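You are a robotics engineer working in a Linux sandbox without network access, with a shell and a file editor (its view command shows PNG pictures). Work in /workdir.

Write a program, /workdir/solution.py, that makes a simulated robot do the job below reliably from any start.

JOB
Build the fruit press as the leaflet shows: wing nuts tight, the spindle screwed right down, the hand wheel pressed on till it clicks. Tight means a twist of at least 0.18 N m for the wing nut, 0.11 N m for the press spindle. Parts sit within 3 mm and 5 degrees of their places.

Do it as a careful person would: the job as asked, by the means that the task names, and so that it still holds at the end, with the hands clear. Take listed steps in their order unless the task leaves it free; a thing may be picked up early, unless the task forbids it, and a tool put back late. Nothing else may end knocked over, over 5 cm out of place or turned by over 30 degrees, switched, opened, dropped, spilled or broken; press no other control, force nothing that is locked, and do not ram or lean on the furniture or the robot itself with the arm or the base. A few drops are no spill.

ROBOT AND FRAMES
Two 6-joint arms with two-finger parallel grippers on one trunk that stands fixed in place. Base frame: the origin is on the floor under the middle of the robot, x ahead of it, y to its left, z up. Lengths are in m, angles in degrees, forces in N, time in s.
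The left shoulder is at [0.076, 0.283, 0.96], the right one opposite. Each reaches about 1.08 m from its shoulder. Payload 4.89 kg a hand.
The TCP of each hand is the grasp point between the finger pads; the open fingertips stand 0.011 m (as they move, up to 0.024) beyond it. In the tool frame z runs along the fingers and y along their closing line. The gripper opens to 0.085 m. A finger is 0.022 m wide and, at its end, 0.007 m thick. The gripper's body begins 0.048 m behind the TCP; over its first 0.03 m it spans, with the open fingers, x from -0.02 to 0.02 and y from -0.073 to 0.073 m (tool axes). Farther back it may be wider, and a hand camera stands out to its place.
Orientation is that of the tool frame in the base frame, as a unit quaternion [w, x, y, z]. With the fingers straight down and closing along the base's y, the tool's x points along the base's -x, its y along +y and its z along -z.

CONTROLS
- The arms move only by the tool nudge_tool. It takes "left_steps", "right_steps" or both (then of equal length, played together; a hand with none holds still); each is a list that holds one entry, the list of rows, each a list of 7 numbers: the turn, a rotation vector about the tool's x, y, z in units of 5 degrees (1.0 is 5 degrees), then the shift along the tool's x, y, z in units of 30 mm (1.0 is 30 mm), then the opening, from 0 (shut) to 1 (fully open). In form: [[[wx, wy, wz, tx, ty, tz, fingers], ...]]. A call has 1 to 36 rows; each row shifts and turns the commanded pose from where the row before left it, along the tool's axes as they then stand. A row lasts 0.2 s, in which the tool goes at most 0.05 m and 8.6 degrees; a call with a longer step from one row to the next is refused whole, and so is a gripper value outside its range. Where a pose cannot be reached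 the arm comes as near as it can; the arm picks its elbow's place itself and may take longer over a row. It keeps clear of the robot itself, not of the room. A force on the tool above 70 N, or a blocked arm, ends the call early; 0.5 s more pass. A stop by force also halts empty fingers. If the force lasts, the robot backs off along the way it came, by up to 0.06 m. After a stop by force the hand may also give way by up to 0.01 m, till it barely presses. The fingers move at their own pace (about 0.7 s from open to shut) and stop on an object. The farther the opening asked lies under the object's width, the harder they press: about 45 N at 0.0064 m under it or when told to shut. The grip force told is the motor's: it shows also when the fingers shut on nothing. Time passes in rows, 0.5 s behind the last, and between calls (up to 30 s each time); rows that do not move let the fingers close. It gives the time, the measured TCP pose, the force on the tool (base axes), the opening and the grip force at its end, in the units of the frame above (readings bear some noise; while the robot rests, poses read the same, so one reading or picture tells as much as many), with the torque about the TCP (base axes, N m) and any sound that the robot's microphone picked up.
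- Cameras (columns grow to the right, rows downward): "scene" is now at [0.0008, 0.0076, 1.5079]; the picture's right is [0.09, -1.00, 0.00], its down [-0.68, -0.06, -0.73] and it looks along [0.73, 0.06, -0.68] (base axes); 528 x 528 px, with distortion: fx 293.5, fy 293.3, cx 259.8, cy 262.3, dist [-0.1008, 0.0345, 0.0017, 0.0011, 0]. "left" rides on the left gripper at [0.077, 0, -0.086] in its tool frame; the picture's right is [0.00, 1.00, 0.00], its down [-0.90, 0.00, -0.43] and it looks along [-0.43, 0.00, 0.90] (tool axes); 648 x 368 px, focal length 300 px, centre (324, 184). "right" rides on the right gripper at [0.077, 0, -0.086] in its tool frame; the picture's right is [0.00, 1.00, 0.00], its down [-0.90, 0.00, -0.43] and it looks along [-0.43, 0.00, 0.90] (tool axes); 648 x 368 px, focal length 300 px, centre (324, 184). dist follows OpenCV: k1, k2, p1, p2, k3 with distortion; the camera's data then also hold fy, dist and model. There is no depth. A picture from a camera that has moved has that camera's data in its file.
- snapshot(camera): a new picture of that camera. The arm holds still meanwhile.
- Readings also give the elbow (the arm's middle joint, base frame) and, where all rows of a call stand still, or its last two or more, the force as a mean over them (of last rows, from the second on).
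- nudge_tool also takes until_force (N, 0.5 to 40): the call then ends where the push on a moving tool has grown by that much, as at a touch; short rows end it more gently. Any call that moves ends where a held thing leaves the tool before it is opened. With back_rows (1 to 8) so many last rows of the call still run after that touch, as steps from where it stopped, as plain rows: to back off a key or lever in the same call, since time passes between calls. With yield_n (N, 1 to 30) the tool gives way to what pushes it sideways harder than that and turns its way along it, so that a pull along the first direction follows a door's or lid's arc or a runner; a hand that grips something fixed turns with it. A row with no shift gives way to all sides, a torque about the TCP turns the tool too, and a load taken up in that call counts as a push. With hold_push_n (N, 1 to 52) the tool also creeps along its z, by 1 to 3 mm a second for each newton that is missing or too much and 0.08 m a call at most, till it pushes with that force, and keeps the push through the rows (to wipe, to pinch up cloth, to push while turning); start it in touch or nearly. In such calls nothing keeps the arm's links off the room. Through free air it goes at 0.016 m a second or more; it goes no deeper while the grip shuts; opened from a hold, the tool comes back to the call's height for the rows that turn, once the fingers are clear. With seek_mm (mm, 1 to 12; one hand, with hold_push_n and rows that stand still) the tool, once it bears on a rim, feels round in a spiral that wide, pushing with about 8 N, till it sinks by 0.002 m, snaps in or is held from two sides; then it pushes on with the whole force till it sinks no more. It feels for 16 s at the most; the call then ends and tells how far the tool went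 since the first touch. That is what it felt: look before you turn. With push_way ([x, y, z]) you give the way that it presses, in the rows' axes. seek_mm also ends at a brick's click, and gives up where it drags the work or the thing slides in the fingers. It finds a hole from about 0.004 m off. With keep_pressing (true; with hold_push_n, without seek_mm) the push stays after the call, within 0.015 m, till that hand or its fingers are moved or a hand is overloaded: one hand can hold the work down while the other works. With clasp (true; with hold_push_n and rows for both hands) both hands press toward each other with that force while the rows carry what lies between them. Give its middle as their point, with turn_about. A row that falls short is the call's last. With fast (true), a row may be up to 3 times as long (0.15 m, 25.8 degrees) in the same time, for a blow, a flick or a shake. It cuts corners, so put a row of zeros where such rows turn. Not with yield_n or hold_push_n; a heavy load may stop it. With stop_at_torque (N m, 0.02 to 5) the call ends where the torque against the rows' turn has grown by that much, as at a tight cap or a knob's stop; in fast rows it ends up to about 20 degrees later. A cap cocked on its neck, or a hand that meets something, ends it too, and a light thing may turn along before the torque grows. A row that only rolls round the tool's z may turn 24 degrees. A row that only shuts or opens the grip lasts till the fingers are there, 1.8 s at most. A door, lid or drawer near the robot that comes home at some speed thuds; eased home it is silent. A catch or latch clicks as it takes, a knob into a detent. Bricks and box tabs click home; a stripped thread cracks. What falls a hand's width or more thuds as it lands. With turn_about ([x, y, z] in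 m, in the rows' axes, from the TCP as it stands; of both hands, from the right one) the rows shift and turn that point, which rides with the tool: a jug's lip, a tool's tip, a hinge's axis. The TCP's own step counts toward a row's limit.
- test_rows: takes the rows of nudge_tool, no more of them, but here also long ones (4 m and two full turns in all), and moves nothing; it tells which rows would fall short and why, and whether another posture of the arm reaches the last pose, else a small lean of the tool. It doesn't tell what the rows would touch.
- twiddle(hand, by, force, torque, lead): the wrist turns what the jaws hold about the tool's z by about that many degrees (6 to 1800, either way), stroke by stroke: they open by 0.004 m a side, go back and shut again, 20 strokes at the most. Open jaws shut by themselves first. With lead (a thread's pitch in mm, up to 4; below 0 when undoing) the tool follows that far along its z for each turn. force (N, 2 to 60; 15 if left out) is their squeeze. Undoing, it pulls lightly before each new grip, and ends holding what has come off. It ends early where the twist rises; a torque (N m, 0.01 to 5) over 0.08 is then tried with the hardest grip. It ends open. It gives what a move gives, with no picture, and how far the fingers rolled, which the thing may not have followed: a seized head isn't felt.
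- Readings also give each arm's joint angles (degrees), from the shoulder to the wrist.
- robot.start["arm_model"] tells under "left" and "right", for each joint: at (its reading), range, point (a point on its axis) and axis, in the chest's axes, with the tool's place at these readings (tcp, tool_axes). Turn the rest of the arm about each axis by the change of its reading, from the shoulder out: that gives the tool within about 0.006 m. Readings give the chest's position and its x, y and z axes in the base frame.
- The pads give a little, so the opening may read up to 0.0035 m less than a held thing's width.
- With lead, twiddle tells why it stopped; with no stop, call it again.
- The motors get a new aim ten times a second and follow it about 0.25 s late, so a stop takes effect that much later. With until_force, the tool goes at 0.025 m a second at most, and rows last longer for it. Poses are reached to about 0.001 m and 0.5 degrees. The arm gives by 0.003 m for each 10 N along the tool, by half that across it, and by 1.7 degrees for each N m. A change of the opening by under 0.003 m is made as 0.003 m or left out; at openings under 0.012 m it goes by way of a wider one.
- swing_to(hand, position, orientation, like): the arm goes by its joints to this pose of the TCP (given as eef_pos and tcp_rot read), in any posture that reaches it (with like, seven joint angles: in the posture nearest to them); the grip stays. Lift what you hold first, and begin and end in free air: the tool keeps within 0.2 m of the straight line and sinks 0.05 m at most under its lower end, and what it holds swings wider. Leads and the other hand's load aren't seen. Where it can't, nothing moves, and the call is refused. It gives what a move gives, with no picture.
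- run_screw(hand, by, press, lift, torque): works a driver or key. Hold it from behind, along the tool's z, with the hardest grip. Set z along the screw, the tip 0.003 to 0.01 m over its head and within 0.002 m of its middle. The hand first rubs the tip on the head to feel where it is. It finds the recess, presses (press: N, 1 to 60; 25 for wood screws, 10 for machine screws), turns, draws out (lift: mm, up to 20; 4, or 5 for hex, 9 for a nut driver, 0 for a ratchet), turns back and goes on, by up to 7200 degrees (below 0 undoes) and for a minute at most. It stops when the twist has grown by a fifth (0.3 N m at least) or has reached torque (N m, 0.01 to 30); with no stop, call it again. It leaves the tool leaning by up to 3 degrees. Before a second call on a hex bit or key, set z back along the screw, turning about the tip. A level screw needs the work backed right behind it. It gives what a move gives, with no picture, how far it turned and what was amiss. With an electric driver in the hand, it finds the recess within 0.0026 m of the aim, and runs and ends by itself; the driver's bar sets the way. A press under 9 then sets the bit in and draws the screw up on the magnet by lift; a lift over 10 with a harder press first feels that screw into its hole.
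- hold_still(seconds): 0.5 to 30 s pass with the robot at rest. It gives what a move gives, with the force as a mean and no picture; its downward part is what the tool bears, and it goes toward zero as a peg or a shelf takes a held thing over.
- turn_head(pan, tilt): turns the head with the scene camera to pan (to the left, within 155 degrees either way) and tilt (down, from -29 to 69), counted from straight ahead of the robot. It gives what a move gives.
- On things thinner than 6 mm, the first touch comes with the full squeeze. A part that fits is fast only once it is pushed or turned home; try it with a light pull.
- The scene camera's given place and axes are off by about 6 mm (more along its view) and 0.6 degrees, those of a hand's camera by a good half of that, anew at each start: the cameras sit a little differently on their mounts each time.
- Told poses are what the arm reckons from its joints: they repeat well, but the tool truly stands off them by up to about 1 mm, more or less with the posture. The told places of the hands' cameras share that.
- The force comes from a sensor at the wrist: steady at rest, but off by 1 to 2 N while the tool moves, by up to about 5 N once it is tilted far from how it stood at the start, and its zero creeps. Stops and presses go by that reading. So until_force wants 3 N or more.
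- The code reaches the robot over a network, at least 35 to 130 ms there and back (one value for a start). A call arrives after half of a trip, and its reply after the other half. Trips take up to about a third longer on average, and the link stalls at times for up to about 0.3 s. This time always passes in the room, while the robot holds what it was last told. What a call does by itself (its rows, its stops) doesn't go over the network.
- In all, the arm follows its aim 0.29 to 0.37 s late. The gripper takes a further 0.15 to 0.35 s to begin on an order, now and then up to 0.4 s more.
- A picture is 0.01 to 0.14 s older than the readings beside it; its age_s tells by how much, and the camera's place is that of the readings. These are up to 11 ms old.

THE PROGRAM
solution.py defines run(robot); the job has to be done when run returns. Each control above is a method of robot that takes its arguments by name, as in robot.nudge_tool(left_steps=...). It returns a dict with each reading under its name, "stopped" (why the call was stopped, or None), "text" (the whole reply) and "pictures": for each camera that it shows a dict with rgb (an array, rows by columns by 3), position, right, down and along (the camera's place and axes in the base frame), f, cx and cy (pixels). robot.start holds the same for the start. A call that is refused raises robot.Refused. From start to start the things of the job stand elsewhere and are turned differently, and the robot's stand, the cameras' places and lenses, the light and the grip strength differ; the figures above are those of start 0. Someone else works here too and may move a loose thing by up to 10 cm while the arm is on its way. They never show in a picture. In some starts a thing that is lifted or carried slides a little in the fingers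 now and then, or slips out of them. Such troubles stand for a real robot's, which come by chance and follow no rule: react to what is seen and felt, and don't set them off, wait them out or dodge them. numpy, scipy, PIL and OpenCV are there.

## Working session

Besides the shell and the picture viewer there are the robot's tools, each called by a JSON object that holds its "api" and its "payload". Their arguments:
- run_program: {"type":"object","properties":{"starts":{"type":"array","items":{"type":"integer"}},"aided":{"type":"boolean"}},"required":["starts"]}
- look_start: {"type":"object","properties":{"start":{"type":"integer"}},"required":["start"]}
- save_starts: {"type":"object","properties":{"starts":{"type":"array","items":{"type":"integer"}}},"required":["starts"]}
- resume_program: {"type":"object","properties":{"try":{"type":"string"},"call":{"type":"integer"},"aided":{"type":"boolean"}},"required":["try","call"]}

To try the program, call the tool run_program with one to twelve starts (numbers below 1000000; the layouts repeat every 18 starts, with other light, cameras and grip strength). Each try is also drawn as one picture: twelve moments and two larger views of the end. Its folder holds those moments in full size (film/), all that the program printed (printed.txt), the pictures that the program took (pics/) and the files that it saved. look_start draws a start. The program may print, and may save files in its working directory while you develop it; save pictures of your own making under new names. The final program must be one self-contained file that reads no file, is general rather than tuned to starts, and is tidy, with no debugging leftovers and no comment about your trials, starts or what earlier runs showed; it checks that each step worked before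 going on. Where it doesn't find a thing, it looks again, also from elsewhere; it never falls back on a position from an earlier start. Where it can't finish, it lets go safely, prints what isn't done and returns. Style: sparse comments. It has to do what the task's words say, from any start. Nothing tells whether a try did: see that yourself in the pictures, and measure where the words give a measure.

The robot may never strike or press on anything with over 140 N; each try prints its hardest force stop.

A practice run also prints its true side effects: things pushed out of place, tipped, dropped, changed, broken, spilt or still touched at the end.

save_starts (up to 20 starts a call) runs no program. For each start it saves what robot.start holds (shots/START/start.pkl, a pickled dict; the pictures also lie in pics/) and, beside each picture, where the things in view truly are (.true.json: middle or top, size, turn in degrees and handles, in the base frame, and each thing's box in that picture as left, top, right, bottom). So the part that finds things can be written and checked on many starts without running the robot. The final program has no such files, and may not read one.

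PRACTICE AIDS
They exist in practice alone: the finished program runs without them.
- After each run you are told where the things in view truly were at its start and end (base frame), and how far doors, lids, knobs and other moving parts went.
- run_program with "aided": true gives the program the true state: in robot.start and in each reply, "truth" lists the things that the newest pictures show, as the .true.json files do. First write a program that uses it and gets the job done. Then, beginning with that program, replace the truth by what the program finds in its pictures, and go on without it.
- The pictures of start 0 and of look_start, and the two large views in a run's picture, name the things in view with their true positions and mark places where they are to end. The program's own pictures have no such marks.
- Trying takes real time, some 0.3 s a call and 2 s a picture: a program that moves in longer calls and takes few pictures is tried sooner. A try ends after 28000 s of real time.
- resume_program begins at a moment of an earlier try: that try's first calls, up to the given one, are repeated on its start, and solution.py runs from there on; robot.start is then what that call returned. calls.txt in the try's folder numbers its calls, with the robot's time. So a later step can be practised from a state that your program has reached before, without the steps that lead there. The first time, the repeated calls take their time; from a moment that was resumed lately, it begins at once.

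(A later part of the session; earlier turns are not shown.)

```bash
cd /workdir; cat src/65_handle.py
```

```text
# ---------------------------------------------------------------- taking and placing

HOVER, HIGH = 45 * MM, 110 * MM
APPROACH = np.linspace(0, HIGH, 7)[1:]


class BaseMoved(Mishap):
    pass


class Lost(Mishap):
    pass


class Plan:
    """Who takes a thing how, and where to. skew: the fingers close at this angle to it and turn it as they do."""

    def __init__(self, cost, arm, thing, grip, source, skew, target):
        self.cost, self.arm, self.thing, self.grip = cost, arm, thing, grip
        self.source, self.skew, self.target = source, skew, target


def grasp(P, grip, skew=0):
    """The tool's pose for a grip on a part at P, and the width that the fingers have to pass."""
    point, a = apply(P, grip.point), math.radians(abs(skew))
    T = pose(point, turn(Z, skew)) @ shifted(P, -point) @ grip.T if skew else P @ grip.T
    return T, grip.width / math.cos(a) + 0.026 * math.tan(a)


class Handler(Cell):
    def finger_room(self, arm, T, width, others, own):
        """The least room round the pads and, less a margin, round the rest of the arm."""
        _, pads, rest = hand_model(round(min(width, FULL) / MM))
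        room = others.room(apply(T, pads), 6 * MM)
        if room > 0:
            room = min(room, (others + own).room(apply(T, rest), 9 * MM) - 3 * MM,
                       others.room(arm.posture(T)[2], 0.08) - ARM_RADIUS - 8 * MM)
        return room

    def best_pose(self, arm, part, grip, poses, others, rise, limit, skew=0):
        """Among the part's poses, the cheapest at which the arm can hold it so and raise it; and the cost."""
        ranked = []
        for P in poses:
            T, width = grasp(P, grip, skew)
            if T[2, 2] < -0.4 and arm.reaches(T):
                spare, roll, _ = arm.posture(shifted(T, rise * Z))
                if spare >= STRETCH and abs(roll) < MAX_ROLL - 6:
                    ranked.append((0.4 * max(0, 1 - spare / 0.025) + 0.2 * (roll / 170) ** 2 + 0.6 * (1 + T[2, 2])
                                   + 0.8 * max(0, -T[2, 0]), P))
        best = (limit, None)
        for cost, P in sorted(ranked, key=lambda entry: entry[0]):
            if cost < best[0]:
                T, own = grasp(P, grip, skew)[0], part.shape.solids.moved(P)
                room = self.finger_room(arm, T, width + 9 * MM, others, own)
                for Q, opening in [(T, grip.width)] + [(backed(T, by), width + 9 * MM) for by in APPROACH if T[2, 2] > -0.998]:
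                    if room > 0.8 * MM:
                        room = min(room, self.finger_room(arm, Q, opening, others, own))
                cost += 1.2 * (1 - room / (6 * MM)) ** 2
                if room > 0.8 * MM and cost < best[0]:
                    best = (cost, P)
        return best

    def plan(self, thing, targets, entry=0.0, grips=None, arms=None, limit=12.0, skews=(0,), at=None):
        """The best arm and grip to bring a thing to one of the target poses."""
        part, best = thing.part, None
        others = self.clutter(thing) + slab(TABLE)
        sources = [(thing.T if at is None else at) @ S for S in part.alike]
        targets = [T @ S for T in targets for S in part.alike]
        for skew, grip, arm in itertools.product(skews, grips or part.grips, arms or self.arms):
            cost = grip.cost + 0.3 * (arm is not self.busy) + abs(skew) / 12
            if cost < limit:
                first, source = self.best_pose(arm, part, grip, sources, others, 0.0, limit - cost, skew)
                if source is not None:
                    second, target = self.best_pose(arm, part, grip, targets, others, entry + 8 * MM, limit - cost - first)
                    if target is not None:
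                        limit = cost + first + second
                        best = Plan(limit, arm, thing, grip, source, skew, target)
        return best

    def stands(self, thing, R):
        """Free places between the boards' outer edges, each as the poses in which the thing can rest there."""
        part, (x0, y0) = thing.part, self.base.T[:2, 3]
        others = self.clutter(thing)
        others = Solids(others.rows[others.hi[:, 2] > TABLE + 1.5 * BOARD])
        boards = [board.T for board in self.things if board.part in (RACK, TRAY)]
        front = min([T[0, 3] for T in boards] + [x0]) - 0.14
        grid = np.array(list(itertools.product(np.arange(front, x0 + 0.11, 0.015), y0 + np.arange(-0.36, 0.43, 0.015), [TABLE])))
        free = np.minimum(*(others.distance(grid + z * Z) for z in (0.02, 0.06)))
        away = np.linalg.norm(grid - thing.middle, axis=1) + 2 * np.maximum(grid[:, 0] - x0 + 0.03, 0)
        turns = range(0, 360, 30) if abs(R[2, 2]) < 0.9 else range(0, 360 // part.turns, 30) if part.turns else [0]
        for k in np.argsort(away - 6 * np.minimum(free, 0.07)):
            poses = []
            for a in turns if free[k] > 0.022 else ():
                spin = turn(Z, a) @ R
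                P = pose(grid[k] - (spin @ part.middle) * [1, 1, 0] + Z * part.foot(spin), spin)
                skin = apply(P, part.skin)
                edges = np.min([(np.abs(apply(inv(T), skin)[:, :2]) - [0.14, 0.135]).max(1) for T in boards] + [1 + 0 * skin[:, 0]], 0)
                lift = Z * BOARD * (edges.max() < 0)
                if (edges.min() > 8 * MM or edges.max() < -4 * MM) and skin[:, 0].min() > front \
                        and others.room(skin + lift, 0.012) >= 0.012:
                    poses.append(shifted(P, lift))
            if poses:
                yield poses

    def plan_staging(self, thing, R, onward):
        """A move that sets the thing down, turned by R, at a place from which there is an onward plan."""
        part, others, plans = thing.part, self.clutter(thing) + slab(TABLE), []
        skews = (0, -15, 15, -30, 30) if abs(thing.T[2, 2]) < 0.7 and part.ends else (0,)
        sources = [thing.T @ S for S in part.alike]
        grips = [grip for grip in part.grips
                 if (R @ grip.T[:3, 2])[2] < -0.4 or R[2, 2] < 0.9
                 if any(self.best_pose(arm, part, grip, sources, others, 0.0, 12.0, skew)[1] is not None
                        for arm in self.arms for skew in skews)]
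        for poses in itertools.islice(self.stands(thing, R), 150 if grips else 0):
            poses = [(then.cost, P) for P in poses for then in [onward(P)] if then]
            move = poses and self.plan(thing, [P for _, P in poses], grips=grips, skews=skews)
            if move:
                move.cost += np.mean([cost for cost, _ in poses])
                plans.append(move)
                if len(plans) == 5:
                    break
        return min(plans, key=lambda plan: plan.cost, default=None)

    def plan_regrip(self, thing, targets, **demands):
        """A move that stands the thing up handily, or else lays it where it can be stood up."""
        def onward(P):
            return self.plan(thing, targets, limit=2.5, at=P, **demands)

        def raising(P):
            foot = np.r_[apply(P, thing.part.middle)[:2], apply(P, thing.part.skin)[:, 2].min()]
            return self.plan(thing, [pose(foot, turn(Z, a)) for a in range(0, 180, 30)], limit=5, at=P)

        move = self.plan_staging(thing, np.eye(3), onward)
        if move is None and thing.part.lies and abs(thing.T[2, 2]) < 0.7:
            up = thing.T[2, :3]
            R = max(thing.part.lies, key=lambda R: max((R @ S[:3, :3].T)[2] @ up for S in thing.part.alike))
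            move = self.plan_staging(thing, R, raising)
        return move

    def refit(self, thing, views):
        """Correct a thing's pose by close views; a small correction is preferred."""
        part, clutter = thing.part, self.clutter(thing)
        found, loose = (fit(part.shape, thing.T, views, sigma, clutter, reaches, part.middle) for sigma, reaches in
                        (((0.5, 0.5, 0.2, 0.15, 0.15, 0.3), (4, 3, 2, 2)), ((3, 3, 0.5, 0.7, 0.7, 6), (9, 6, 4, 3, 2, 2))))
        log('  refit', part.name, f'{found.score:.2f} {loose.score:.2f} | {found.support:.2f} {loose.support:.2f}', diff(thing.T, found.T), diff(thing.T, loose.T))  #dbg
        if max(found.score, loose.score) < 0.45:
            loose = max([loose] + [fit(part.shape, T, views, (2, 2, 0.5, 0.7, 0.7, 5), clutter, (4, 3, 2, 2), part.middle)
                                   for T in scattered(thing, 20)], key=lambda f: f.support)
            log('  scattered', f'{loose.score:.2f} {loose.support:.2f}', diff(thing.T, loose.T))  #dbg
        found = loose if loose.support > found.support + 0.08 else found
        if found.score < 0.27:
            raise Mishap(f'the {part.name} is not where it was')
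        thing.T = found.T
        for rack in self.loose(RACK) if part is STAVE else ():
            x, y, _ = apply(inv(rack.T), thing.middle)
            askew = (heading(rack.T[:3, 0]) - heading(thing.T[:3, 0]) + 90) % 180 - 90
            if abs(y) < 0.135 and min(abs(x - slot) for slot in SLOTS) < 4 * MM and abs(thing.T[2, 2]) > 0.99 and abs(askew) < 5:
                thing.T = pose(thing.T[:3, 3], turn(Z, askew) @ thing.T[:3, :3])

    def relax(self, arm, force, torque):
        """Give way to what has come to push the hand sideways or twist it since these readings."""
        for _ in range(3):
            push, spin = (arm.force - force) * [1, 1, 0], (arm.torque - torque)[2]
            if np.linalg.norm(push) < 2 and abs(spin) < 0.13:
                break
            log('  relax', push, spin)  #dbg
            arm.play([pose(arm.aim[:3, 3] + 0.2 * MM * push, turn(Z, 2.2 * spin) @ arm.aim[:3, :3])] * 3)

    def take(self, plan):
        arm, thing, grip, part = plan.arm, plan.thing, plan.grip, plan.thing.part
        thing.T = plan.source
        others = self.clutter(thing) + slab(TABLE)
        goal, width = grasp(thing.T, grip, plan.skew)
        opening = width + next((slack for slack in (0.024, 0.018, 0.013) if all(
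            self.finger_room(arm, backed(goal, by), width + slack, others, thing.solids) > 4 * MM for by in (0, *APPROACH))), 9 * MM)
        arm.opening = min(opening, FULL)
        self.travel(arm, arm.within_reach(backed(goal, HIGH), 25))
        views = []
        for distance, step in ((HOVER, 5 * MM), (0, 3 * MM)):
            views.append(arm.look())
            self.refit(thing, views)
            goal = grasp(thing.T, grip, plan.skew)[0]
            path = arm.between(arm.aim, backed(goal, HOVER), step) + arm.between(backed(goal, HOVER), backed(goal, distance), step)
            if arm.play([arm.within_reach(T, 25) for T in path] + path[-1:] * arm.reaches(path[-1]), until_force=5):
                raise Mishap(f'the fingers met something on their way to the {part.name}')
        for _ in range(3):
            arm.go([goal])
            force, torque = arm.force, arm.torque
            stopped = arm.fingers(0)
            log('  shut', f'{arm.width * 1000:.1f}', arm.force - force, arm.torque - torque, diff(goal, arm.T))  #dbg
            if stopped or not -2.5 * MM < arm.width - grip.width < 2.5 * MM:
                raise Mishap(f'the {part.name} was not gripped')
            self.relax(arm, force, torque)
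            goal, span = arm.aim, arm.width
            hold = self.centred(inv(arm.T) @ thing.T, grip)
            aside = shifted(goal, self.way_out(arm, thing, arm.T @ hold))
            path = arm.between(goal, aside, 4 * MM) + arm.between(aside, shifted(aside, 0.036 * Z), 3 * MM)
            path = [arm.within_reach(T, 10) for T in path]
            stuck = arm.play(path + path[-1:] * 2, until_force=part.weight + 4)
            log('  lifted', f'{arm.width * 1000:.1f}', bool(stuck), arm.force - force, arm.torque - torque)  #dbg
            if arm.width < span - 2 * MM:
                raise Mishap(f'the {part.name} slipped')
            if not stuck and (force - arm.force)[2] < part.weight + 2.5:
                self.things.remove(thing)
                arm.held, arm.grip, arm.hold, arm.span = thing, grip, hold, span
                self.check_hold(arm, arm.look(), True)
                return
            arm.slide(goal, 2 * MM, until_force=part.weight + 12)
            arm.fingers(opening)
        raise Mishap(f'the {part.name} did not come free')

    def way_out(self, arm, thing, P):
        """The shortest level shift that frees a gripped thing from what hangs over it."""
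        others, skin = self.clutter(thing), apply(P, thing.part.skin)
        near = others.distances(skin).min(1)
        above, least = Solids(others.rows[near > 6 * MM]), min(near.min(), 0) - 1 * MM

        def rises(shift):
            return all(above.room(skin + shift + z * Z, 0.01) > 2 * MM for z in np.arange(0.008, 0.09, 0.008))

        for length, a in () if rises(0) else itertools.product(np.arange(0.01, 0.11, 0.01), range(0, 360, 15)):
            shift = turn(Z, a) @ X * length + 2 * MM * Z
            if rises(shift) and all(min(self.room(arm, shifted(arm.T, t * shift), others, 0.01),
                                        others.room(skin + t * shift, 0.01)) > least for t in np.linspace(0.2, 1, 5)):
                log('  way out', shift)  #dbg
                return shift
        return 0 * Z

    @staticmethod
    def centred(hold, grip):
        """The part's pose in the tool once the pads have squared it up."""
        point = apply(hold, grip.point)
        R = align(hold[:3, :3] @ grip.T[:3, 1], Y) @ hold[:3, :3]
        return pose(point * [1, 0, 1] - R @ grip.point, R)

    def check_hold(self, arm, view, fresh=False):
        """Fit the held part's pose in the fingers, in which it may have slid or turned; tells whether that worked."""
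        part, clutter = arm.held.part, self.clutter()
        T, across = view.tool @ arm.hold, view.tool[:3, 1]
        about, down = apply(T, arm.grip.point), unit(np.cross(across, np.cross(across, Z)))
        aside, askew = (1.3, 1.0) if fresh else (0.5, 0.4)

        def attempts(slides, turns, sigma, reaches):
            return [fit(part.shape, pose(about + down * mm * MM, turn(across, a)) @ shifted(T, -about), [view], sigma, clutter,
                        reaches, arm.grip.point, np.c_[np.cross(across, down), across, down]) for mm in slides for a in turns]

        def merit(f):
            return f.support * min(1, 1.3 * f.count / (still.count + 1))

        found = still = attempts([0], [0], (aside, 0.3, 0.6, 0.3, askew, 0.5), (7, 5, 3, 2))[0]
        slid = max(attempts((3, 6, 10, 14), [0], (0.5 * aside, 0.3, 3, 0.3, 0.7 * askew, 0.5), (8, 5, 3, 2, 2)), key=merit)
        if merit(slid) > still.support + 0.07 and gap(slid.T, still.T) > 2 * MM:
            found = slid
        turned = found  #dbg
        if found.support < 0.72:
            fits = attempts((0, 4, 9), (-7, 7, -13, 13, -19, 19, -26, 26), (0.5, 0.3, 2.5, 0.3, 4, 0.5), (10, 7, 4, 3, 2, 2))
            turned = max([f for f in fits if twist(f.T, T) > 3] + [found], key=merit)
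            found = turned if merit(turned) > found.support + 0.12 else found
        log('  hold', f'{found.score:.2f} | {still.support:.2f} {slid.support:.2f} {turned.support:.2f} n{found.count}', diff(arm.hold, inv(view.tool) @ found.T), versus(part, found.T))  #dbg
        if found.score >= 0.25:
            arm.hold = inv(view.tool) @ found.T
        return found.score >= 0.25

    def check_base(self, arm, view):
        """Follow the base; where little of it shows, the parts on its rods stand in for it."""
        for parts in ((BASE,), (BASE, TUBE, CROSSBAR)):
            frame = [thing for thing in self.things if thing.built and thing.part in parts]
            shape, clutter = joined(frame, self.base.T), self.clutter(*frame)
            if arm.held:
                clutter += arm.held.part.shape.solids.moved(view.tool @ arm.hold)
            found, loose = (fit(shape, arm.base, [view], (mm, mm, 0.1, 0.03, 0.03, degrees), clutter, reaches)
                            for mm, degrees, reaches in ((1, 0.3, (5, 3, 2, 2)), (4, 2, (12, 8, 5, 3, 2, 2))))
            log('  base', f'{found.score:.2f} {loose.score:.2f} n{found.count}', diff(arm.base, found.T), diff(arm.base, loose.T))  #dbg
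            if found.count >= 60:
                break
        else:
            return
        found = loose if loose.score > found.score + 0.1 else found
        if found.score < 0.3:
            raise BaseMoved('the base is not where it was')
        for other in self.arms:
            if other is arm or gap(other.base, found.T) > 3 * MM or twist(other.base, found.T) > 1:
                other.base = found.T
        self.move_base(found.T)

    def bring(self, arm, P):
        """Move the held part to a pose; tells whether the way was free."""
        if arm.play(arm.between(arm.aim, P @ inv(arm.hold), 3 * MM, 2), until_force=6):
            return False
        for _ in range(2):
            off = (P - arm.T @ arm.hold)[:3, 3] * [1, 1, 0]
            if np.abs(off).max() > 0.55 * MM:
                arm.go([shifted(arm.aim, off)])
        log('  bring', diff(arm.T @ arm.hold, P))  #dbg
        return True

    def line_up(self, arm, seat, entry):
        """Hold the part just above where it starts to enter its seat, which is given in the base's frame."""
        high = arm.within_reach(shifted(arm.base @ seat, (entry + 0.025) * Z) @ inv(arm.hold), 12)
        self.travel(arm, high)
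        for above in (7 * MM, 3 * MM):
            view = arm.look()
            if not self.check_hold(arm, view):
                raise Mishap(f'the {arm.held.part.name} does not sit well in the fingers')
            self.check_base(arm, view)
            if not self.bring(arm, shifted(arm.base @ seat, (entry + above) * Z)):
                raise Mishap(f'the {arm.held.part.name} met something above its place')

    def sink(self, arm, by, force):
        """Go down to a floor that is expected so far below, till it pushes back."""
        goal = shifted(arm.aim, -(by + (4 + 0.8 * force) * MM) * Z)
        stopped = arm.slide(goal, (2 if by > 0.05 else 1) * MM, until_force=force)
        log('  sink', f'{by * 1000:.0f}', force, bool(stopped), arm.force, arm.torque, 'z', f'{((arm.T @ arm.hold)[2, 3] - TABLE) * 1000:.1f}')  #dbg

    def release(self, arm):
        thing, arm.held = arm.held, None
        thing.T = arm.T @ arm.hold
        self.things.append(thing)
        arm.fingers(arm.grip.width + 9 * MM)
        self.back_off(arm)
        return thing

    def back_off(self, arm):
        arm.go([arm.within_reach(T, 10) for T in arm.between(arm.aim, backed(arm.aim, HOVER), 7 * MM)])

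    def set_down(self, arm, P):
        self.travel(arm, arm.within_reach(shifted(P, 0.03 * Z) @ inv(arm.hold), 10))
        if self.check_hold(arm, arm.look()):
            if self.bring(arm, shifted(P, 5 * MM * Z)):
                self.sink(arm, 5 * MM, 3)
            self.release(arm).T = P
        else:
            self.sink(arm, 0.06, 3)
            self.things.remove(self.release(arm))
            self.resurvey(P[:3, 3])

    def put_away(self, arm):
        """Set the held thing down at a free place."""
        thing, part, others = arm.held, arm.held.part, self.clutter() + slab(TABLE)
        thing.T = arm.T @ arm.hold
        for R in (np.eye(3), *part.lies):
            for poses in itertools.islice(self.stands(thing, R), 300):
                P = self.best_pose(arm, part, arm.grip, [P @ S for P in poses for S in part.alike], others, 0.03, 2.0)[1]
                if P is not None:
                    return self.set_down(arm, P)
        raise Mishap(f'there is no free place for the {part.name}')

    def choose(self, part, targets, **demands):
        """The next move with a thing of this kind, and whether it leads straight to a target."""
        things = sorted(self.loose(part), key=lambda thing: (abs(thing.T[2, 2]) < 0.8, gap(thing.T, targets[0])))
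        things = [thing for thing in things if gap(thing.T, targets[0]) < 0.04] or things
        plan = None
        for thing in things:
            if abs(thing.T[2, 2]) > 0.8:
                plan = self.plan(thing, targets, limit=plan.cost - 0.1 if plan else 2.5, **demands) or plan
        if plan:
            return plan, True
        for thing in things:
            plan = self.plan_regrip(thing, targets, **demands)
            if plan:
                return plan, False
        for thing in things:
            plan = self.plan(thing, targets, **demands)
            if plan:
                return plan, True
        raise Mishap(f'no way to grip the {part.name} was found')

    def fetch(self, part, targets, **demands):
        """Take a thing of this kind so that it can go to one of the targets, regripping it if need be."""
        for _ in range(4):
            if not self.loose(part):
                self.search(part)
            if not self.loose(part):
                raise Lost(f'no {part.name} was found')
            plan, direct = self.choose(part, targets, **demands)
            log('plan', part.name, 'stage' * (not direct), plan.arm.side, f'{plan.cost:.2f} w{plan.grip.width * 1000:.0f}', plan.skew, show(plan.source @ plan.grip.T), '->', show(plan.target @ plan.grip.T))  #dbg
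            self.take(plan)
            if direct:
                return plan
            self.set_down(plan.arm, plan.target)
        raise Mishap(f'the {part.name} could not be taken')
```

```bash
cd /workdir; cat src/70_job.py; cat dev/debug.py dev/build.py
```

```text
# ---------------------------------------------------------------- the job

NUT_TORQUE, SPINDLE_TORQUE, SPINDLE_LEAD = 0.34, 0.2, 4.0
ATTEMPTS = 6


class Seat:
    """A part's place in the base's frame. Heights of its foot in mm: mouth, where it starts to enter;
    rest, where it is let go; home, where it ends."""

    def __init__(self, part, mouth, rest, home, forces, at=np.eye(4), finish=None, grips=None):
        self.part, self.forces, self.finish, self.grips = part, forces, finish, grips
        self.mouth, self.rest, self.home = mouth * MM, rest * MM, home * MM
        self.at = at
        self.thing = None

    def poses(self, height):
        turns = range(0, 180, 15) if self.part is NUT else [0]
        return [self.at @ pose(height * Z, turn(Z, a)) for a in turns]


class Job(Handler):
    def __init__(self, robot):
        super().__init__(robot)
        self.troubles = (Mishap, robot.Refused)
        pockets = [pose(R=turn(Z, 36 * k)) @ pose(0.062 * X) for k in (0, 9, 1, 8, 2, 7, 3, 6, 4, 5)]
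        rods = [pose(y * Y) for y in (-0.108, 0.108)]
        by_the_body = [grip for grip in NUT.grips if grip.width == 18 * MM]
        self.seats = [Seat(STRAINER, 58.5, 38, 38, (6, 12)),
                      *(Seat(STAVE, 58.5, 38.5, 38.5, (8, 14), at) for at in pockets),
                      Seat(PLATE, 110, 74, 74, (4, 8)),
                      Seat(HOOP, 134, 126, 118.5, (5, 10)),
                      *(Seat(TUBE, 187, 51.5, 51.5, (8, 12), at) for at in rods),
                      Seat(CROSSBAR, 187, 157, 157, (8, 14)),
                      *(Seat(NUT, 187, 182.5, 175, (3, 5), at, self.run_nut, by_the_body) for at in rods),
                      Seat(SPINDLE, 185, 165, 149, (4, 7), finish=self.run_spindle),
                      Seat(WHEEL, 255, 244.5, 241, (4, 6), finish=self.press_wheel)]

    def height(self, arm):
        """How high the held part's foot is above the base's."""
        return (inv(arm.base) @ arm.T @ arm.hold)[2, 3]

    def push_in(self, arm, seat):
        """Lower the held part, feeling for the opening where it lands on the rim; tells whether it went in."""
        for force in (*seat.forces, seat.forces[-1]):
            self.sink(arm, self.height(arm) - seat.rest, force)
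            if self.height(arm) > max(seat.mouth - 3 * MM, seat.rest + 2.5 * MM):
                arm.push_down(8, seek_mm=4)
            if self.height(arm) < seat.rest + 2.5 * MM:
                return True
        return False

    def lift_out(self, arm, by):
        path = [arm.within_reach(T, 10) for T in arm.between(arm.aim, shifted(arm.aim, by * Z), 3 * MM)]
        return not arm.play(path + path[-1:], until_force=arm.held.part.weight + 9)

    def insert(self, seat):
        entry = seat.mouth - seat.rest
        plan = self.fetch(seat.part, [self.base.T @ P for P in seat.poses(seat.rest)], entry=entry, grips=seat.grips)
        arm, place = plan.arm, inv(self.base.T) @ plan.target
        for _ in range(3):
            self.line_up(arm, place, entry)
            if self.push_in(arm, seat) or not self.lift_out(arm, seat.mouth + 0.012 - self.height(arm)):
                break
        else:
            raise Mishap(f'the {seat.part.name} did not go in')
        if seat.part is NUT:
            self.start_thread(arm)
        seat.thing = arm.held
        self.release(arm)

    def locate(self, thing, P, views):
        """Fit a part that should be at a pose, but may have stuck above it."""
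        part, clutter = thing.part, self.clutter(thing)
        found = fit(part.shape, P, views, (1, 1, 1, 0.7, 0.7, 2), clutter, (4, 3, 2, 2), part.middle)
        others = [fit(part.shape, T, views, (2.5, 2.5, 3, 3, 3, 3), clutter, (7, 5, 3, 2, 2), part.middle)
                  for T in (thing.T, *(shifted(P, mm * MM * Z) for mm in (0, 4, 9, 15, 21)))]
        other = max(others, key=lambda f: f.support)
        log('  locate', part.name, f'{found.score:.2f} {other.score:.2f} | {found.support:.2f} {other.support:.2f} n{found.count}', diff(P, found.T), diff(P, other.T), versus(part, P))  #dbg
        return other if other.support > found.support + 0.07 else found

    def inspect(self, seat, height):
        """Whether the seat's part is seen to sit at this height. If not, it counts as loose or lost."""
        thing, part, arm = seat.thing, seat.part, self.busy
        views = [arm.look()]
        self.check_base(arm, views[0])
        P = arm.base @ min((P @ S for P in seat.poses(height) for S in part.alike), key=lambda P: twist(arm.base @ P, thing.T))
        for closer in (False, True):
            if closer:
                views = self.views_round(arm, Thing(part, P).top, (-130, -45, 45, 130), 0.17)
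            found = self.locate(thing, P, views)
            off = apply(found.T, part.middle) - apply(P, part.middle)
            thing.built = found.score > 0.3 and np.linalg.norm(off) < 2.5 * MM and angle(found.T[:3, 2], P[:3, 2]) < 3.5
            if thing.built:
                thing.T = P
                return True
        log('NOT SEATED', part.name)  #dbg
        thing.T, seat.thing = found.T, None
        if found.score < LIKELY:
            self.things.remove(thing)
            self.resurvey(thing.middle)
        return False

    def upright(self, arm, tip, width, wound=0):
        """The most upright pose with the fingertips' middle at a point of the base's frame."""
        tip = apply(arm.base, tip)
        for lean in range(30):
            z = turn(np.cross(arm.outward(tip), Z), lean) @ -Z
            T = arm.rolled(tip - z * fingertip(width), z, -wound * arm.mirror[1])
            if arm.posture(T)[0] > STRETCH:
                break
        return T

    def come_over(self, tip, opening):
        """Bring the hand that stands most upright there over a point of the base's frame."""
        arm = min(self.arms, key=lambda arm: self.upright(arm, tip, opening)[2, 2] + 0.001 * (arm is not self.busy))
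        arm.opening = opening
        self.travel(arm, arm.within_reach(backed(self.upright(arm, tip, opening), HOVER), 12))
        return arm

    def start_thread(self, arm):
        """Give the held nut its first turn under a light push."""
        foot = (arm.T @ arm.hold)[:3, 3]
        turned = [pose(foot - 1.5 * MM * Z, turn(Z, -a)) @ shifted(arm.aim, -foot) for a in range(0, 61, 5)]
        arm.play(list(itertools.takewhile(arm.reaches, turned)), stop_at_torque=0.2)
        log('  started', arm.force, arm.torque, self.height(arm))  #dbg

    def sight(self, arm, seat):
        """Follow the seat's part on its way down the thread; tells the height of its foot."""
        thing, view = seat.thing, arm.look()
        self.check_base(arm, view)
        foot = np.r_[(arm.base @ seat.at)[:2, 3], thing.T[2, 3]]
        starts = [pose(foot, turn(Z, heading(thing.T[:3, 0]) + a)) for a in range(0, 180, 15)] if thing.part is NUT else \
            [pose([*foot[:2], TABLE + height]) for height in np.linspace(seat.home, seat.rest, 5)]
        fits = [fit(thing.part.shape, T, [view], (0.7, 0.7, 2, 0.1, 0.1, 8), self.clutter(thing)) for T in starts]
        found = max(fits, key=lambda f: f.score + 0.05 * (f is fits[0]))
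        log('  sight', show(found.T), f'{found.score:.2f}', fits.index(found), diff(pose(foot), pose(found.T[:3, 3])))  #dbg
        if found.score < 0.3:
            self.things.remove(thing)
            seat.thing = None
            raise Mishap(f'the {thing.part.name} is not seen on its thread')
        thing.T = found.T
        return found.T[2, 3] - arm.base[2, 3]

    def run_nut(self, seat):
        """Drive the nut by its wings with half open fingers till it is tight."""
        fork, clear, slack, end = 24 * MM, 56 * MM, 39, 115
        nut, tip = seat.thing, seat.at[:3, 3] + (seat.home + 9 * MM) * Z
        arm = self.come_over(tip, clear)
        self.sight(arm, seat)
        for _ in range(24):
            T = self.upright(arm, tip, fork)
            start = (heading(T[:3, 0]) - heading(nut.T[:3, 0]) + 160) % 180 - 160
            arm.roll(start - arm.wound(arm.aim), 22)
            arm.go([arm.within_reach(P, 12) for P in arm.between(arm.aim, T @ pose(R=turn(Z, start)), 5 * MM)])
            arm.fingers(fork)
            idle = arm.torque[2]
            stopped = arm.roll(end - start, 12, stop_at_torque=0.1)
            while (stopped or arm.torque[2] - idle > 0.1) and arm.torque[2] - idle < NUT_TORQUE and arm.wound(arm.aim) < end + 40:
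                arm.roll(4, 2)
            tight = arm.torque[2] - idle >= NUT_TORQUE
            log('  stroke', f'{start:.0f} {arm.wound(arm.aim):.0f} {arm.torque[2] - idle:.2f}', bool(stopped), arm.force)  #dbg
            nut.T = pose(nut.T[:3, 3], turn(Z, heading(arm.aim[:3, 0]) + slack))
            arm.fingers(clear)
            height = self.sight(arm, seat)
            if tight:
                self.back_off(arm)
                return height < seat.home + 2.5 * MM
        raise Mishap('the wing nut does not get tight')

    def run_spindle(self, seat):
        collar, width = 76 * MM, 29.5 * MM
        arm = self.come_over((seat.rest + collar) * Z, 45 * MM)
        height = self.sight(arm, seat)
        for _ in range(4):
            goal = self.upright(arm, (height + collar) * Z, width)
            arm.go([arm.within_reach(T, 12) for T in arm.between(arm.aim, goal, 4 * MM)])
            stopped = arm.twiddle(by=1800, force=15, torque=SPINDLE_TORQUE, lead=SPINDLE_LEAD)
            log('  twiddle', [l[:200] for l in arm.reply['text'].splitlines() if not l.startswith(('left', 'right', 'chest', 'head', 'time'))], arm.force)  #dbg
            height = self.sight(arm, seat)
            if 'torque' in stopped and height < seat.home + 3 * MM:
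                self.back_off(arm)
                return True
        raise Mishap('the spindle does not get tight')

    def press_wheel(self, seat):
        """Press on the wheel's cap with shut fingers till it clicks."""
        cap = (seat.rest + 29.3 * MM) * Z
        arm = self.come_over(cap, 0)
        self.check_base(arm, arm.look())
        arm.go([arm.within_reach(T, 12) for T in arm.between(arm.aim, self.upright(arm, cap + 6 * MM * Z, 0), 5 * MM)])
        self.sink(arm, 6 * MM, 4)
        for force in (30, 52):
            if not self.clicked():
                arm.push_down(force)
        self.back_off(arm)
        arm.fingers(FULL)
        return self.clicked() and self.inspect(seat, seat.home)

    def clicked(self):
        return any(word in arm.heard for arm in self.arms for word in ('snap', 'click'))

    def recover(self, trouble, seat):
        """Free the hand, and learn anew where things are."""
        log('TROUBLE', repr(trouble))  #dbg
        arm = self.busy or self.left
        place = arm.T[:3, 3]
        if arm.held and not arm.emptied:
            self.lift_out(arm, 0.03)
            if isinstance(trouble, BaseMoved):
                self.relocate_base()
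            self.put_away(arm)
            return
        lost, arm.held = arm.held, None
        arm.fingers(max(arm.opening, arm.width + 9 * MM * (arm.opening == 0)))
        self.back_off(arm)
        if isinstance(trouble, BaseMoved):
            self.relocate_base()
        elif lost and np.linalg.norm((arm.T @ arm.hold - arm.base @ seat.at)[:2, 3]) < 0.03:
            seat.thing, lost.T = lost, arm.T @ arm.hold
            self.things.append(lost)
        elif seat.thing is None:
            self.resurvey(place)
            if lost and self.missing(lost.part):
                self.search(lost.part, place)

    def complete(self, seat):
        if seat.thing is None:
            self.left.heard = self.right.heard = ''
            self.insert(seat)
        if not seat.thing.built and not self.inspect(seat, seat.rest if seat.finish else seat.home):
            return False
        return seat.finish is None or seat.finish(seat)

    def persist(self, step, seat=None):
        trouble = None
        for _ in range(ATTEMPTS):
            try:
                if trouble and seat:
                    self.recover(trouble, seat)
                trouble = None
                if step():
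                    return
            except self.troubles as error:
                if isinstance(error, Lost):
                    raise
                trouble = error
        raise trouble or Mishap(f'the {seat.part.name} does not stay in its place')

    def build(self):
        self.persist(lambda: self.survey() or True)
        checkpoint(self, 'survey')  #dbg
        while self.seats:
            seat = self.seats[0]
            self.persist(lambda: self.complete(seat), seat)
            self.seats.pop(0)
            checkpoint(self, 20 - len(self.seats))  #dbg

    def leave(self):
        """Let go of what is held and take the hands away."""
        arm = self.busy
        if arm is None:
            return
        if arm.held and not arm.emptied:
            self.put_away(arm)
        arm.held = None
        arm.fingers(max(arm.opening, arm.width + 9 * MM))
        self.park(arm)


def run(robot):
    job = Job(robot)
    for stage in (job.build, job.leave):
        try:
            stage()
        except job.troubles as trouble:
            print(f'Stopped: {trouble}.')
    if job.seats:
        print('Not done:', ', '.join(seat.part.name for seat in job.seats))
    else:
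        print('The press is built.')
import time as _time, pickle as _pickle, traceback as _tb
np.set_printoptions(precision=2, suppress=True, linewidth=170)
_now=[0,0]
_LIMIT=[3300,7]
def log(*a):
    if a[0]=='TROUBLE': _LIMIT[1]-=1
    with open('log.txt','a') as f: print(f'{_now[0]:.0f} #{_now[1]}',*a,file=f)
def show(T): return f'[{T[0,3]*1000:.1f} {T[1,3]*1000:.1f} {T[2,3]*1000:.1f}] y{heading(T[:3,0]):.1f} t{min(angle(T[:3,2],Z),angle(T[:3,2],-Z)):.1f}'
def diff(A,B): return f'{((B[:3,3]-A[:3,3])*1000).round(2)} {np.degrees(rotvec(B[:3,:3]@A[:3,:3].T)).round(2)}'
class Counted:
    def __init__(s,r): s._r=r; s.start=r.start; s.Refused=r.Refused
    def __getattr__(s,k):
        f=getattr(s._r,k)
        def g(**kw):
            if _now[0]>_LIMIT[0] or _LIMIT[1]<0: raise RuntimeError('test limit')
            _now[1]+=1; r=f(**kw); _now[0]=r.get('time',_now[0]); _truth[0]=r.get('truth',_truth[0]); return r
        return g
_PARTS={p.name:p for p in list(COUNTS)+[BASE]}
def checkpoint(cell,tag):
    d=dict(call=_now[1],left=len(cell.seats),busy=cell.busy and cell.busy.side,things=[(t.part.name,t.T,t.built,t.score) for t in cell.things],
           arms=[dict(fix=a.camera.fix,mount=a.mount,aim=a.aim,opening=a.opening,base=a.base,hold=a.hold,held=a.held and a.held.part.name,
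                      grip=a.held and a.held.part.grips.index(a.grip)) for a in cell.arms])
    _pickle.dump(d,open(f'state_{tag}.pkl','wb')); log('checkpoint',tag,'-'*20)
def restore(cls,robot,d):
    pic=dict(position=np.zeros(3),right=X,down=Y,along=Z)
    robot.start=dict(robot.start,pictures=dict(left=pic,right=pic))
    cell=cls(robot); cell.unseen=0.12; cell.surveyed=True; _now[1]=d['call']
    cell.seats=cell.seats[len(cell.seats)-d['left']:]
    for n,T,b,s in d['things']:
        t=Thing(_PARTS[n],T,s); t.built=b; cell.things.append(t)
        if n=='base': cell.base=t
    for a,e in zip(cell.arms,d['arms']):
        a.camera.fix=e['fix']; a.mount=e['mount']; a.aim=e['aim']; a.opening=e['opening']; a.base=e['base']; a.hold=e["hold"]; a.span=a.width
        if e['held']: a.held=Thing(_PARTS[e['held']],a.T@a.hold); a.grip=a.held.part.grips[e['grip']]
        if a.side==d['busy']: cell.busy=a
    return cell
def guarded(f):
    def run(robot):
        t=_time.process_time()
        try: f(Counted(robot))
        except Exception as e:
            log(_tb.format_exc()); print('EXC',repr(e)[:200])
        log('cpu',_time.process_time()-t)
    return run
_NAMES={'stave':'oak stave','hoop':'top hoop','strainer':'pulp strainer','plate':'pressing plate','spindle':'press spindle'}
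_truth=[None]
def versus(part,T):
    m=apply(T,part.middle); c=[t for t in _truth[0] or [] if t['name']==_NAMES.get(part.name,part.name)]
    if not c: return 'no truth'
    t=min(c,key=lambda t:np.linalg.norm(m-t['centre']))
    return f"true-est {((t['centre']-m)*1000).round(1)} tilt {t['tilt']} vs {angle(T[:3,2],Z):.1f}"
_look=Arm.look; _cell=[None]
def _l(self):
    v=_look(self); c=_cell[0]
    with open('views.pkl','ab') as f:
        _pickle.dump(dict(call=_now[1],side=self.side,told=v.told,tool=v.tool,width=self.width,fix=self.camera.fix,hold=self.hold,held=self.held and self.held.part.name,
                          things=[(t.part.name,t.T,t.built) for t in c.things]),f)
    return v
Arm.look=_l
_init=Cell.__init__
def _i(self,robot): _init(self,robot); _cell[0]=self
Cell.__init__=_i
import sys,glob,pickle,base64
# build.py [experiment.py ...] [state.pkl]: concatenates src/*.py (+ experiment) into solution.py; lines ending in '#dbg' are kept only in experiments
src=''.join(open(f).read() for f in sorted(glob.glob('/workdir/src/*.py')))
if len(sys.argv)>1:
    src+='\n'+open('/workdir/dev/debug.py').read()
    for f in sys.argv[1:]:
        if f.endswith('.pkl'):
            b=open(f,'rb').read(); print('call',pickle.loads(b)['call'])
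            src+=f'\nimport base64\nSTATE=_pickle.loads(base64.b64decode({base64.b64encode(b)!r}))\n'
        else: src+='\n'+open(f).read()
else:
    src=''.join(l for l in src.splitlines(True) if not l.rstrip().endswith('#dbg'))
compile(src,'solution.py','exec')
open('/workdir/solution.py','w').write(src); print(len(src.splitlines()),'lines')
```

```bash
cd /workdir; cat dev/env.py dev/ed.py; for f in tmp/full.py tmp/e_drag.py tmp/t.py tmp/l.sh tmp/odd.py tmp/p.py tmp/w.py; do echo "--- $f"; cat $f; done; ls runs | tail -30; nproc; free -g
```

```text
import sys,glob,time
sys.path.insert(0,'/workdir/dev')
from data import *
def log(*a): pass
def versus(*a): pass
def diff(A,B): return f'{((B[:3,3]-A[:3,3])*1000).round(2)} {np.degrees(rotvec(B[:3,:3]@A[:3,:3].T)).round(2)}'
for _f in sorted(glob.glob('/workdir/src/*.py')):
    exec(compile(open(_f).read(),_f,'exec'),globals())
np.set_printoptions(precision=4,suppress=True,linewidth=170)
_DOWN=np.diag([-1.,1.,-1.])
def mount_of(run,side):
    p=load_pic(f'/workdir/runs/{run}/pics/000_{side}.png'); s=int(run.split('start')[1])
    try:
        d=pickle.load(open(f'/workdir/shots/{s}/start.pkl','rb')); q=d[side+'_tcp_rot']
        tool=pose(d[side+'_eef_pos'],Rotation.from_quat([*q[1:],q[0]]).as_matrix())
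        return inv(tool)@pose(p['position'],np.c_[p['right'],p['down'],p['along']])
    except FileNotFoundError:
        return pose([0.077,0,-0.086],np.array([[0,1,0],[-0.9035,0,-0.4286],[-0.4286,0,0.9035]]).T)
def views_of(run,side,cam=None,width=0.0853):
    cam=cam or Camera(); M=mount_of(run,side); out=[]
    for p in pics(run,side):
        C=pose(p['position'],np.c_[p['right'],p['down'],p['along']])
        v=View(p,cam,pose(C[:3,3],camera_axes(p)),C@inv(M),width); v.file=p['file']; v.raw=p['rgb']; out.append(v)
    return out
def draw(view,items,scale=3,clutter=None,crop=None,gain=1.0):
    im=cv2.resize(np.clip(view.raw*gain,0,255).astype('u1'),None,fx=scale,fy=scale,interpolation=cv2.INTER_CUBIC)
    cols=[(255,255,0),(0,255,255),(255,0,255),(255,60,60),(60,60,255),(0,255,0)]
    for k,(shape,T) in enumerate(items):
        rows=shape.samples(apply(inv(T),view.T[:3,3])); pts=apply(T,rows[:,:3])
        pts=pts[view.sees(pts,clutter or Solids())]
        for u in (view.project(pts)+0.5)*scale-0.5:
            cv2.circle(im,(int(u[0]*16),int(u[1]*16)),12,cols[k%6],-1,cv2.LINE_AA,4)
    if crop is not None:
        c=(view.project(np.array(crop[0],float))*scale).astype(int); h=int(crop[1]*scale)
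        im=cv2.copyMakeBorder(im,h,h,h,h,0); c=np.clip(c,0,view.size*scale).astype(int)
        im=im[c[1]:c[1]+2*h,c[0]:c[0]+2*h]
    return np.ascontiguousarray(im[::-1,::-1])
def save(ims,cols=2,name='/workdir/tmp/a.png'):
    ims=list(ims)
    h=max(i.shape[0] for i in ims);w=max(i.shape[1] for i in ims)
    ims=[cv2.copyMakeBorder(i,0,h-i.shape[0],0,w-i.shape[1],0) for i in ims]
    while len(ims)%cols: ims.append(np.zeros_like(ims[0]))
    cv2.imwrite(name,np.vstack([np.hstack(ims[i:i+cols]) for i in range(0,len(ims),cols)])[...,::-1])
def learn(make,params,T,views,free=None,sigma=(5,5,5,1,1,5),reaches=(3,2,2,1.5),clutter=None,camera=None):
    """joint fit of shape parameters (mm) and pose"""
    params=dict(params); free=free or list(params); clutter=clutter or Solids(); p0=dict(params)
    for reach in reaches:
        S=make(**params); T=fit(S,T,views,sigma,clutter,(reach,),camera=camera).T
        hide=Solids.hide
        def allrows(sh,eye):
            Solids.hide=lambda s,e,p,slack=0:np.zeros(len(p),bool)
            r=sh.samples(eye); Solids.hide=hide; return r
        D=[make(**{**params,k:params[k]+0.002}) for k in free]
        J=[];R=[];W=[]
        for v in views:
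            m=v.match(S,T,reach,clutter)
            if m is None: continue
            pts,n,off,w,_=m; g=v.slopes(pts,n); eye=apply(inv(T),v.T[:3,3])
            A=apply(T,allrows(S,eye)[:,:3])
            from scipy.spatial import cKDTree
            idx=cKDTree(A).query(pts)[1]
            cols=[]
            for d in D:
                B=apply(T,allrows(d,eye)[:,:3])
                cols.append(((B[idx]-A[idx])*g).sum(1)/0.002 if len(B)==len(A) else np.zeros(len(pts)))
            C=v.T
            extra=[-g@C[:3,:3]*MM,-np.cross(pts-C[:3,3],g)@C[:3,:3]*np.radians(1)] if camera else []
            J.append(np.c_[np.array(cols).T,g*MM,np.cross(pts-T[:3,3],g)*np.radians(1),*extra]);R.append(off);W.append(w)
        J=np.vstack(J);R=np.concatenate(R);W=np.concatenate(W)
        pr=np.r_[np.full(len(free),1/4.),1/np.array(sigma,float)**2,[1/9]*3*bool(camera),[1/.12]*3*bool(camera)]; st=np.zeros(J.shape[1])
        for sc in np.geomspace(reach,0.5,6):
            w=W/(1+((R-J@st)/sc)**2)**2; st=np.linalg.solve(J.T@(J*w[:,None])+np.diag(pr),J.T@(w*R))
        for k,d in zip(free,st): params[k]+=d
        n=len(free); T=pose(T[:3,3]+st[n:n+3]*MM,from_rotvec(np.radians(st[n+3:n+6]))@T[:3,:3])
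        if camera: camera.fix=camera.fix@pose(st[n+6:n+9]*MM,from_rotvec(np.radians(st[n+9:])))
    f=fit(make(**params),T,views,sigma,clutter,(2,))
    return {k:round(float(v),2) for k,v in params.items()},f
def show(T): return f'{T[:3,3]*1000} yaw {heading(T[:3,0]):.2f} tilt {angle(T[:3,2],Z):.2f}'
def ray_hit(v,uv,z):
    d=v.T[:3,:3]@np.r_[(np.array(uv,float)-v.centre)/v.f,1]; c=v.T[:3,3]; return c+d*(z-c[2])/d[2]
def triangulate(obs):
    A=np.zeros((3,3));b=np.zeros(3)
    for v,uv in obs:
        d=unit(v.T[:3,:3]@np.r_[(np.array(uv,float)-v.centre)/v.f,1]); M=np.eye(3)-np.outer(d,d); A+=M; b+=M@v.T[:3,3]
    return np.linalg.solve(A,b)
def plane(v,o,ex,ey,w,h,res=0.1,gain=1.0,step=5):
    """picture on the plane o + x ex + y ey, x in w, y in h (mm), with a grid"""
    xs=np.arange(w[0],w[1],res); ys=np.arange(h[1],h[0],-res)
    Pp=np.array(o)+(xs[None,:,None]*np.array(ex)+ys[:,None,None]*np.array(ey))*MM
    im=np.clip(cv2.remap(v.raw,v.project(Pp).astype('f4'),None,cv2.INTER_CUBIC)*gain,0,255).astype('u1')
    for gx in range(int(np.ceil(w[0]/step))*step,int(w[1]),step):
        for gy in range(int(np.ceil(h[0]/step))*step,int(h[1]),step):
            cv2.circle(im,(int((gx-w[0])/res),int((h[1]-gy)/res)),1,(0,255,255) if gx%10 or gy%10 else (255,0,255),-1)
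    for gy in range(int(np.ceil(h[0]/10))*10,int(h[1]),10): cv2.putText(im,str(gy),(0,int((h[1]-gy)/res)+4),0,0.4,(255,255,0),1)
    for gx in range(int(np.ceil(w[0]/10))*10,int(w[1]),10): cv2.putText(im,str(gx),(int((gx-w[0])/res)-8,12),0,0.4,(255,255,0),1)
    return im
def side(v,o,w,h,res=0.1,gain=1.0):
    d=unit((np.array(o)-v.T[:3,3])*[1,1,0]); return plane(v,o,np.cross(d,Z),Z,(-w,w),h,res,gain)
def flip(uv,s=1): return (647-uv[0]/s,367-uv[1]/s)
def true_pose(t):
    """pose in my part frame (upright things only)"""
    return np.array(t['centre'])
def survey(s,side):
    V=views_of(f'004_start{s}',side); cam=V[0].camera
    b=[t for t in truth(s) if t['name']=='press base'][0]; R=turn(Z,b['yaw']+90)
    T=pose(np.r_[b['centre'][:2],.74]+R@[.0125,0,0],R)
    F=fit(BASE.shape,T,V[1:],(5,5,2,.01,.01,3),camera=cam,reaches=(10,8,5,3,2,2))
    return V,F
class FakeRobot:
    Refused=Exception
    def __init__(self,s=0): self.start=pickle.load(open(f'/workdir/shots/{s}/start.pkl','rb'))
PARTS={p.name:p for p in list(COUNTS)+[BASE]}
def recorded(run):
    """views by call number, with .meta"""
    run=glob.glob(f'/workdir/runs/{run}*')[0]; metas=[]
    with open(run+'/views.pkl','rb') as f:
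        while True:
            try: metas.append(pickle.load(f))
            except EOFError: break
    out={}
    for side in('left','right'):
        m=[x for x in metas if x['side']==side]
        if not m: continue
        files=sorted(glob.glob(f'{run}/pics/*_{side}.png'),key=lambda f:int(f.split('/')[-1].split('_')[0]))[-len(m):]
        for x,f in zip(m,files): x['file']=f; x['fix_last']=m[-1]['fix']; out[x['call']]=x
    class Lazy(dict):
        def __getitem__(s,k):
            x=dict.__getitem__(s,k); cam=Camera(); cam.fix=x['fix_last']; p=load_pic(x['file'])
            v=View(p,cam,x['told'],x['tool'],x['width']); v.raw=p['rgb']; v.meta=x
            v.things=[Thing(PARTS[n],T) for n,T,b in x['things']]
            return v
    return Lazy(sorted(out.items()))
def offline(state,s=0):
    d=pickle.load(open(state,'rb')); c=Job(FakeRobot(s)); c.unseen=0.12; c.surveyed=True
    for n,T,b,sc in d['things']:
        t=Thing(PARTS[n],T,sc); t.built=b; c.things.append(t)
        if n=='base': c.base=t
    for a,e in zip(c.arms,d['arms']):
        a.camera.fix=e['fix']; a.mount=e['mount']; a.aim=e['aim']; a.base=e['base']
    return c
def tshow(T): return f'[{T[0,3]*1000:.0f} {T[1,3]*1000:.0f} {T[2,3]*1000:.0f}] y{heading(T[:3,0]):.0f} t{angle(T[:3,2],-Z):.0f}'
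def pshow(m): return m and f'{m.arm.side} {m.cost:.2f} w{m.grip.width*1000:.0f} skew {m.skew} {tshow(m.source@m.grip.T)} -> {tshow(m.target@m.grip.T)}'
def sub(p,a,b):
    p='/workdir/src/'+p if '/' not in p else p
    s=open(p).read(); assert s.count(a)==1,(p,a,s.count(a)); open(p,'w').write(s.replace(a,b))
def between(p,a,b,new):
    p='/workdir/src/'+p if '/' not in p else p
    s=open(p).read(); i=s.index(a); j=s.index(b,i); open(p,'w').write(s[:i]+new+s[j:])
--- tmp/full.py
_run=run
@guarded
def run(robot):
    if 'STATE' in globals():
        job=restore(Job,robot,STATE); Job.survey=lambda s:None; globals()['Job']=lambda robot:job
    _run(robot)
--- tmp/e_drag.py
@guarded
def run(robot):
    job=restore(Job,robot,STATE); arm=job.left
    st=min(job.loose(STAVE),key=lambda t:np.linalg.norm(t.middle-[.616,.526,.744]))
    def truth():
        arm.read(robot.nudge_tool(left_steps=[[[0,0,0,0,0,0,0.]]])); arm.look()
        t=min([t for t in _truth[0] if t['name']=='oak stave' and t['tilt']>60 and t['tilt']<120],key=lambda t:np.linalg.norm(t['centre']-st.middle)); log('truth',t['centre'],t['yaw'],t['tilt']); return np.array(t['centre'])
    mid=st.middle
    for lean,way,force in ((0,[0,1,0],6),(25,[1,0,0],6),(-20,[0,-1,0],10),(30,[-0.7,-0.7,0],4)):
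        z=turn(np.cross(X,Z),lean)@-Z
        T=arm.rolled(mid,z,0); y=np.cross(Z,X); T[:3,:3]=np.c_[np.cross(y,z),y,z]
        if not arm.reaches(T): T=T@pose(R=turn(Z,180))
        low=apply(T,[[11*MM,0,fingertip(0)],[-11*MM,0,fingertip(0)]]); low=low[low[:,2].argmin()] if lean else low.mean(0)
        T=shifted(T,np.r_[mid[:2],.75]-low)
        arm.opening=0
        job.travel(arm,shifted(T,.03*Z)); a=truth()
        f0=arm.force
        arm.slide(shifted(T,-.01*Z),1*MM,until_force=3); log('touch',diff(T,arm.T),arm.force-f0)
        goal=shifted(arm.aim,np.array(way)*.03)
        arm.play([arm.aim]*3+arm.between(arm.aim,goal,2*MM),hold_push_n=force,push_way=(-arm.aim[2,:3]).tolist()); log('dragged',diff(goal,arm.T),arm.force-f0)
        arm.go([shifted(arm.aim,.04*Z)]); b=truth(); log('moved',(b-a)*1000); mid=b; st.T=shifted(st.T,b-st.middle)
--- tmp/t.py
exec(open('/workdir/tmp/d3.py').read().split('if __name__')[0])
def log(*a): print(*a)
c=offline('/workdir/runs/022_start6/state_10.pkl',6)
c.things=[t for t in c.things if t.built or t.part is not STAVE]
V=scanviews('022_start6','left',283)
st=go(STAVE,V,c.things,c.area(c.left),1)[0]; c.things.append(st)
seat=c.seats[10]; tg=[c.base.T@P for P in seat.poses(seat.rest)]
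t=time.time(); m=c.plan_regrip(st,tg,entry=.02,grips=None); print(pshow(m),time.time()-t)
a=m.arm; a.T=grasp(m.source,m.grip,m.skew)[0]; a.width=m.grip.width; t=time.time(); print(c.way_out(a,st,m.source),time.time()-t)
--- tmp/l.sh
#!/bin/bash
# l.sh RUN : digest of logs
for d in /workdir/runs/$1_*; do echo "== $(basename $d) $(grep -c checkpoint $d/log.txt) cps, last: $(tail -2 $d/log.txt | head -1 | cut -c1-80)"; grep -E "TROUBLE|NOT SEATED|Traceback|Error|relocated|scattered" $d/log.txt | cut -c1-${2:-150} | head -${3:-12}; done
--- tmp/odd.py
exec(open('/workdir/dev/env.py').read())
for s in range(18):
    fs=sorted(glob.glob(f'/workdir/runs/*_start{s}/state_survey.pkl'))
    if not fs: print(s,'none'); continue
    c=offline(fs[-1],s); rack=c.loose(RACK); tray=c.loose(TRAY)
    out=[]
    for t in c.things:
        if not t.part.grips: continue
        on=[b for b in rack+tray if (np.abs(apply(inv(b.T),t.middle)[:2])<[.14,.135]).all()]
        if not on or abs(t.T[2,2])<.98: out.append(f'{t.part.name} {(t.middle*1000).round()} up{t.T[2,:3].round(1)} dir{heading(t.T[:3,2])%180:.0f}')
    print(s,fs[-1][14:25],(c.base.T[:2,3]*1000).round(),{p.name:c.missing(p) for p in COUNTS if c.missing(p)},' | '.join(out))
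--- tmp/p.py
exec(open('/workdir/dev/env.py').read())
# p.py run scale cols call... (o suffix: overlay)
R=recorded(sys.argv[1]); sc=float(sys.argv[2]); ims=[]
for a in sys.argv[4:]:
    k=max(x for x in R if x<=int(a.rstrip('o'))); v=R[k]
    items=[(t.part.shape,t.T) for t in v.things]+([(PARTS[v.meta['held']].shape,v.tool@v.meta['hold'])] if v.meta['held'] else [])
    im=draw(v,items if a.endswith('o') else [],sc,solids_of(v.things)); cv2.putText(im,str(k),(3,14),0,.5,(255,255,0),1); ims.append(im)
save(ims,int(sys.argv[3]))
--- tmp/w.py
exec(open('/workdir/dev/env.py').read())
# w.py run x y z lo hi n half scale: crops of the n nearest views between calls lo..hi
R=recorded(sys.argv[1]); p=np.array([float(a) for a in sys.argv[2:5]])*MM; lo,hi,n,half=map(int,sys.argv[5:9]); sc=float(sys.argv[9]); V=[]
for k in R:
    if lo<=k<=hi:
        v=R[k]; v.k=k
        if v.inside(v.project(p),10) and not v.fingers.hide(v.T[:3,3],p[None])[0]: V.append(v)
V=sorted(V,key=lambda v:np.linalg.norm(v.T[:3,3]-p)); print([(v.k,round(float(np.linalg.norm(v.T[:3,3]-p)),2)) for v in V])
ims=[]
for v in V[:n]:
    im=draw(v,[],sc,crop=(p,half)); cv2.putText(im,str(v.k),(3,14),0,.5,(255,255,0),1); ims.append(im)
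save(ims,4)
016_start12
017_start12
018_start12
019_start12
020_start12
021_start0
021_start1
021_start10
021_start11
021_start2
021_start3
021_start4
021_start5
021_start6
021_start7
021_start8
021_start9
022_start12
022_start6
022_start8
022_start9
023_start0
023_start1
023_start2
023_start3
023_start4
023_start5
023_start7
023_start8
024_start1
2
               total        used        free      shared  buff/cache   available
Mem:               3           0           3           0           0           3
Swap:              0           0           0
```

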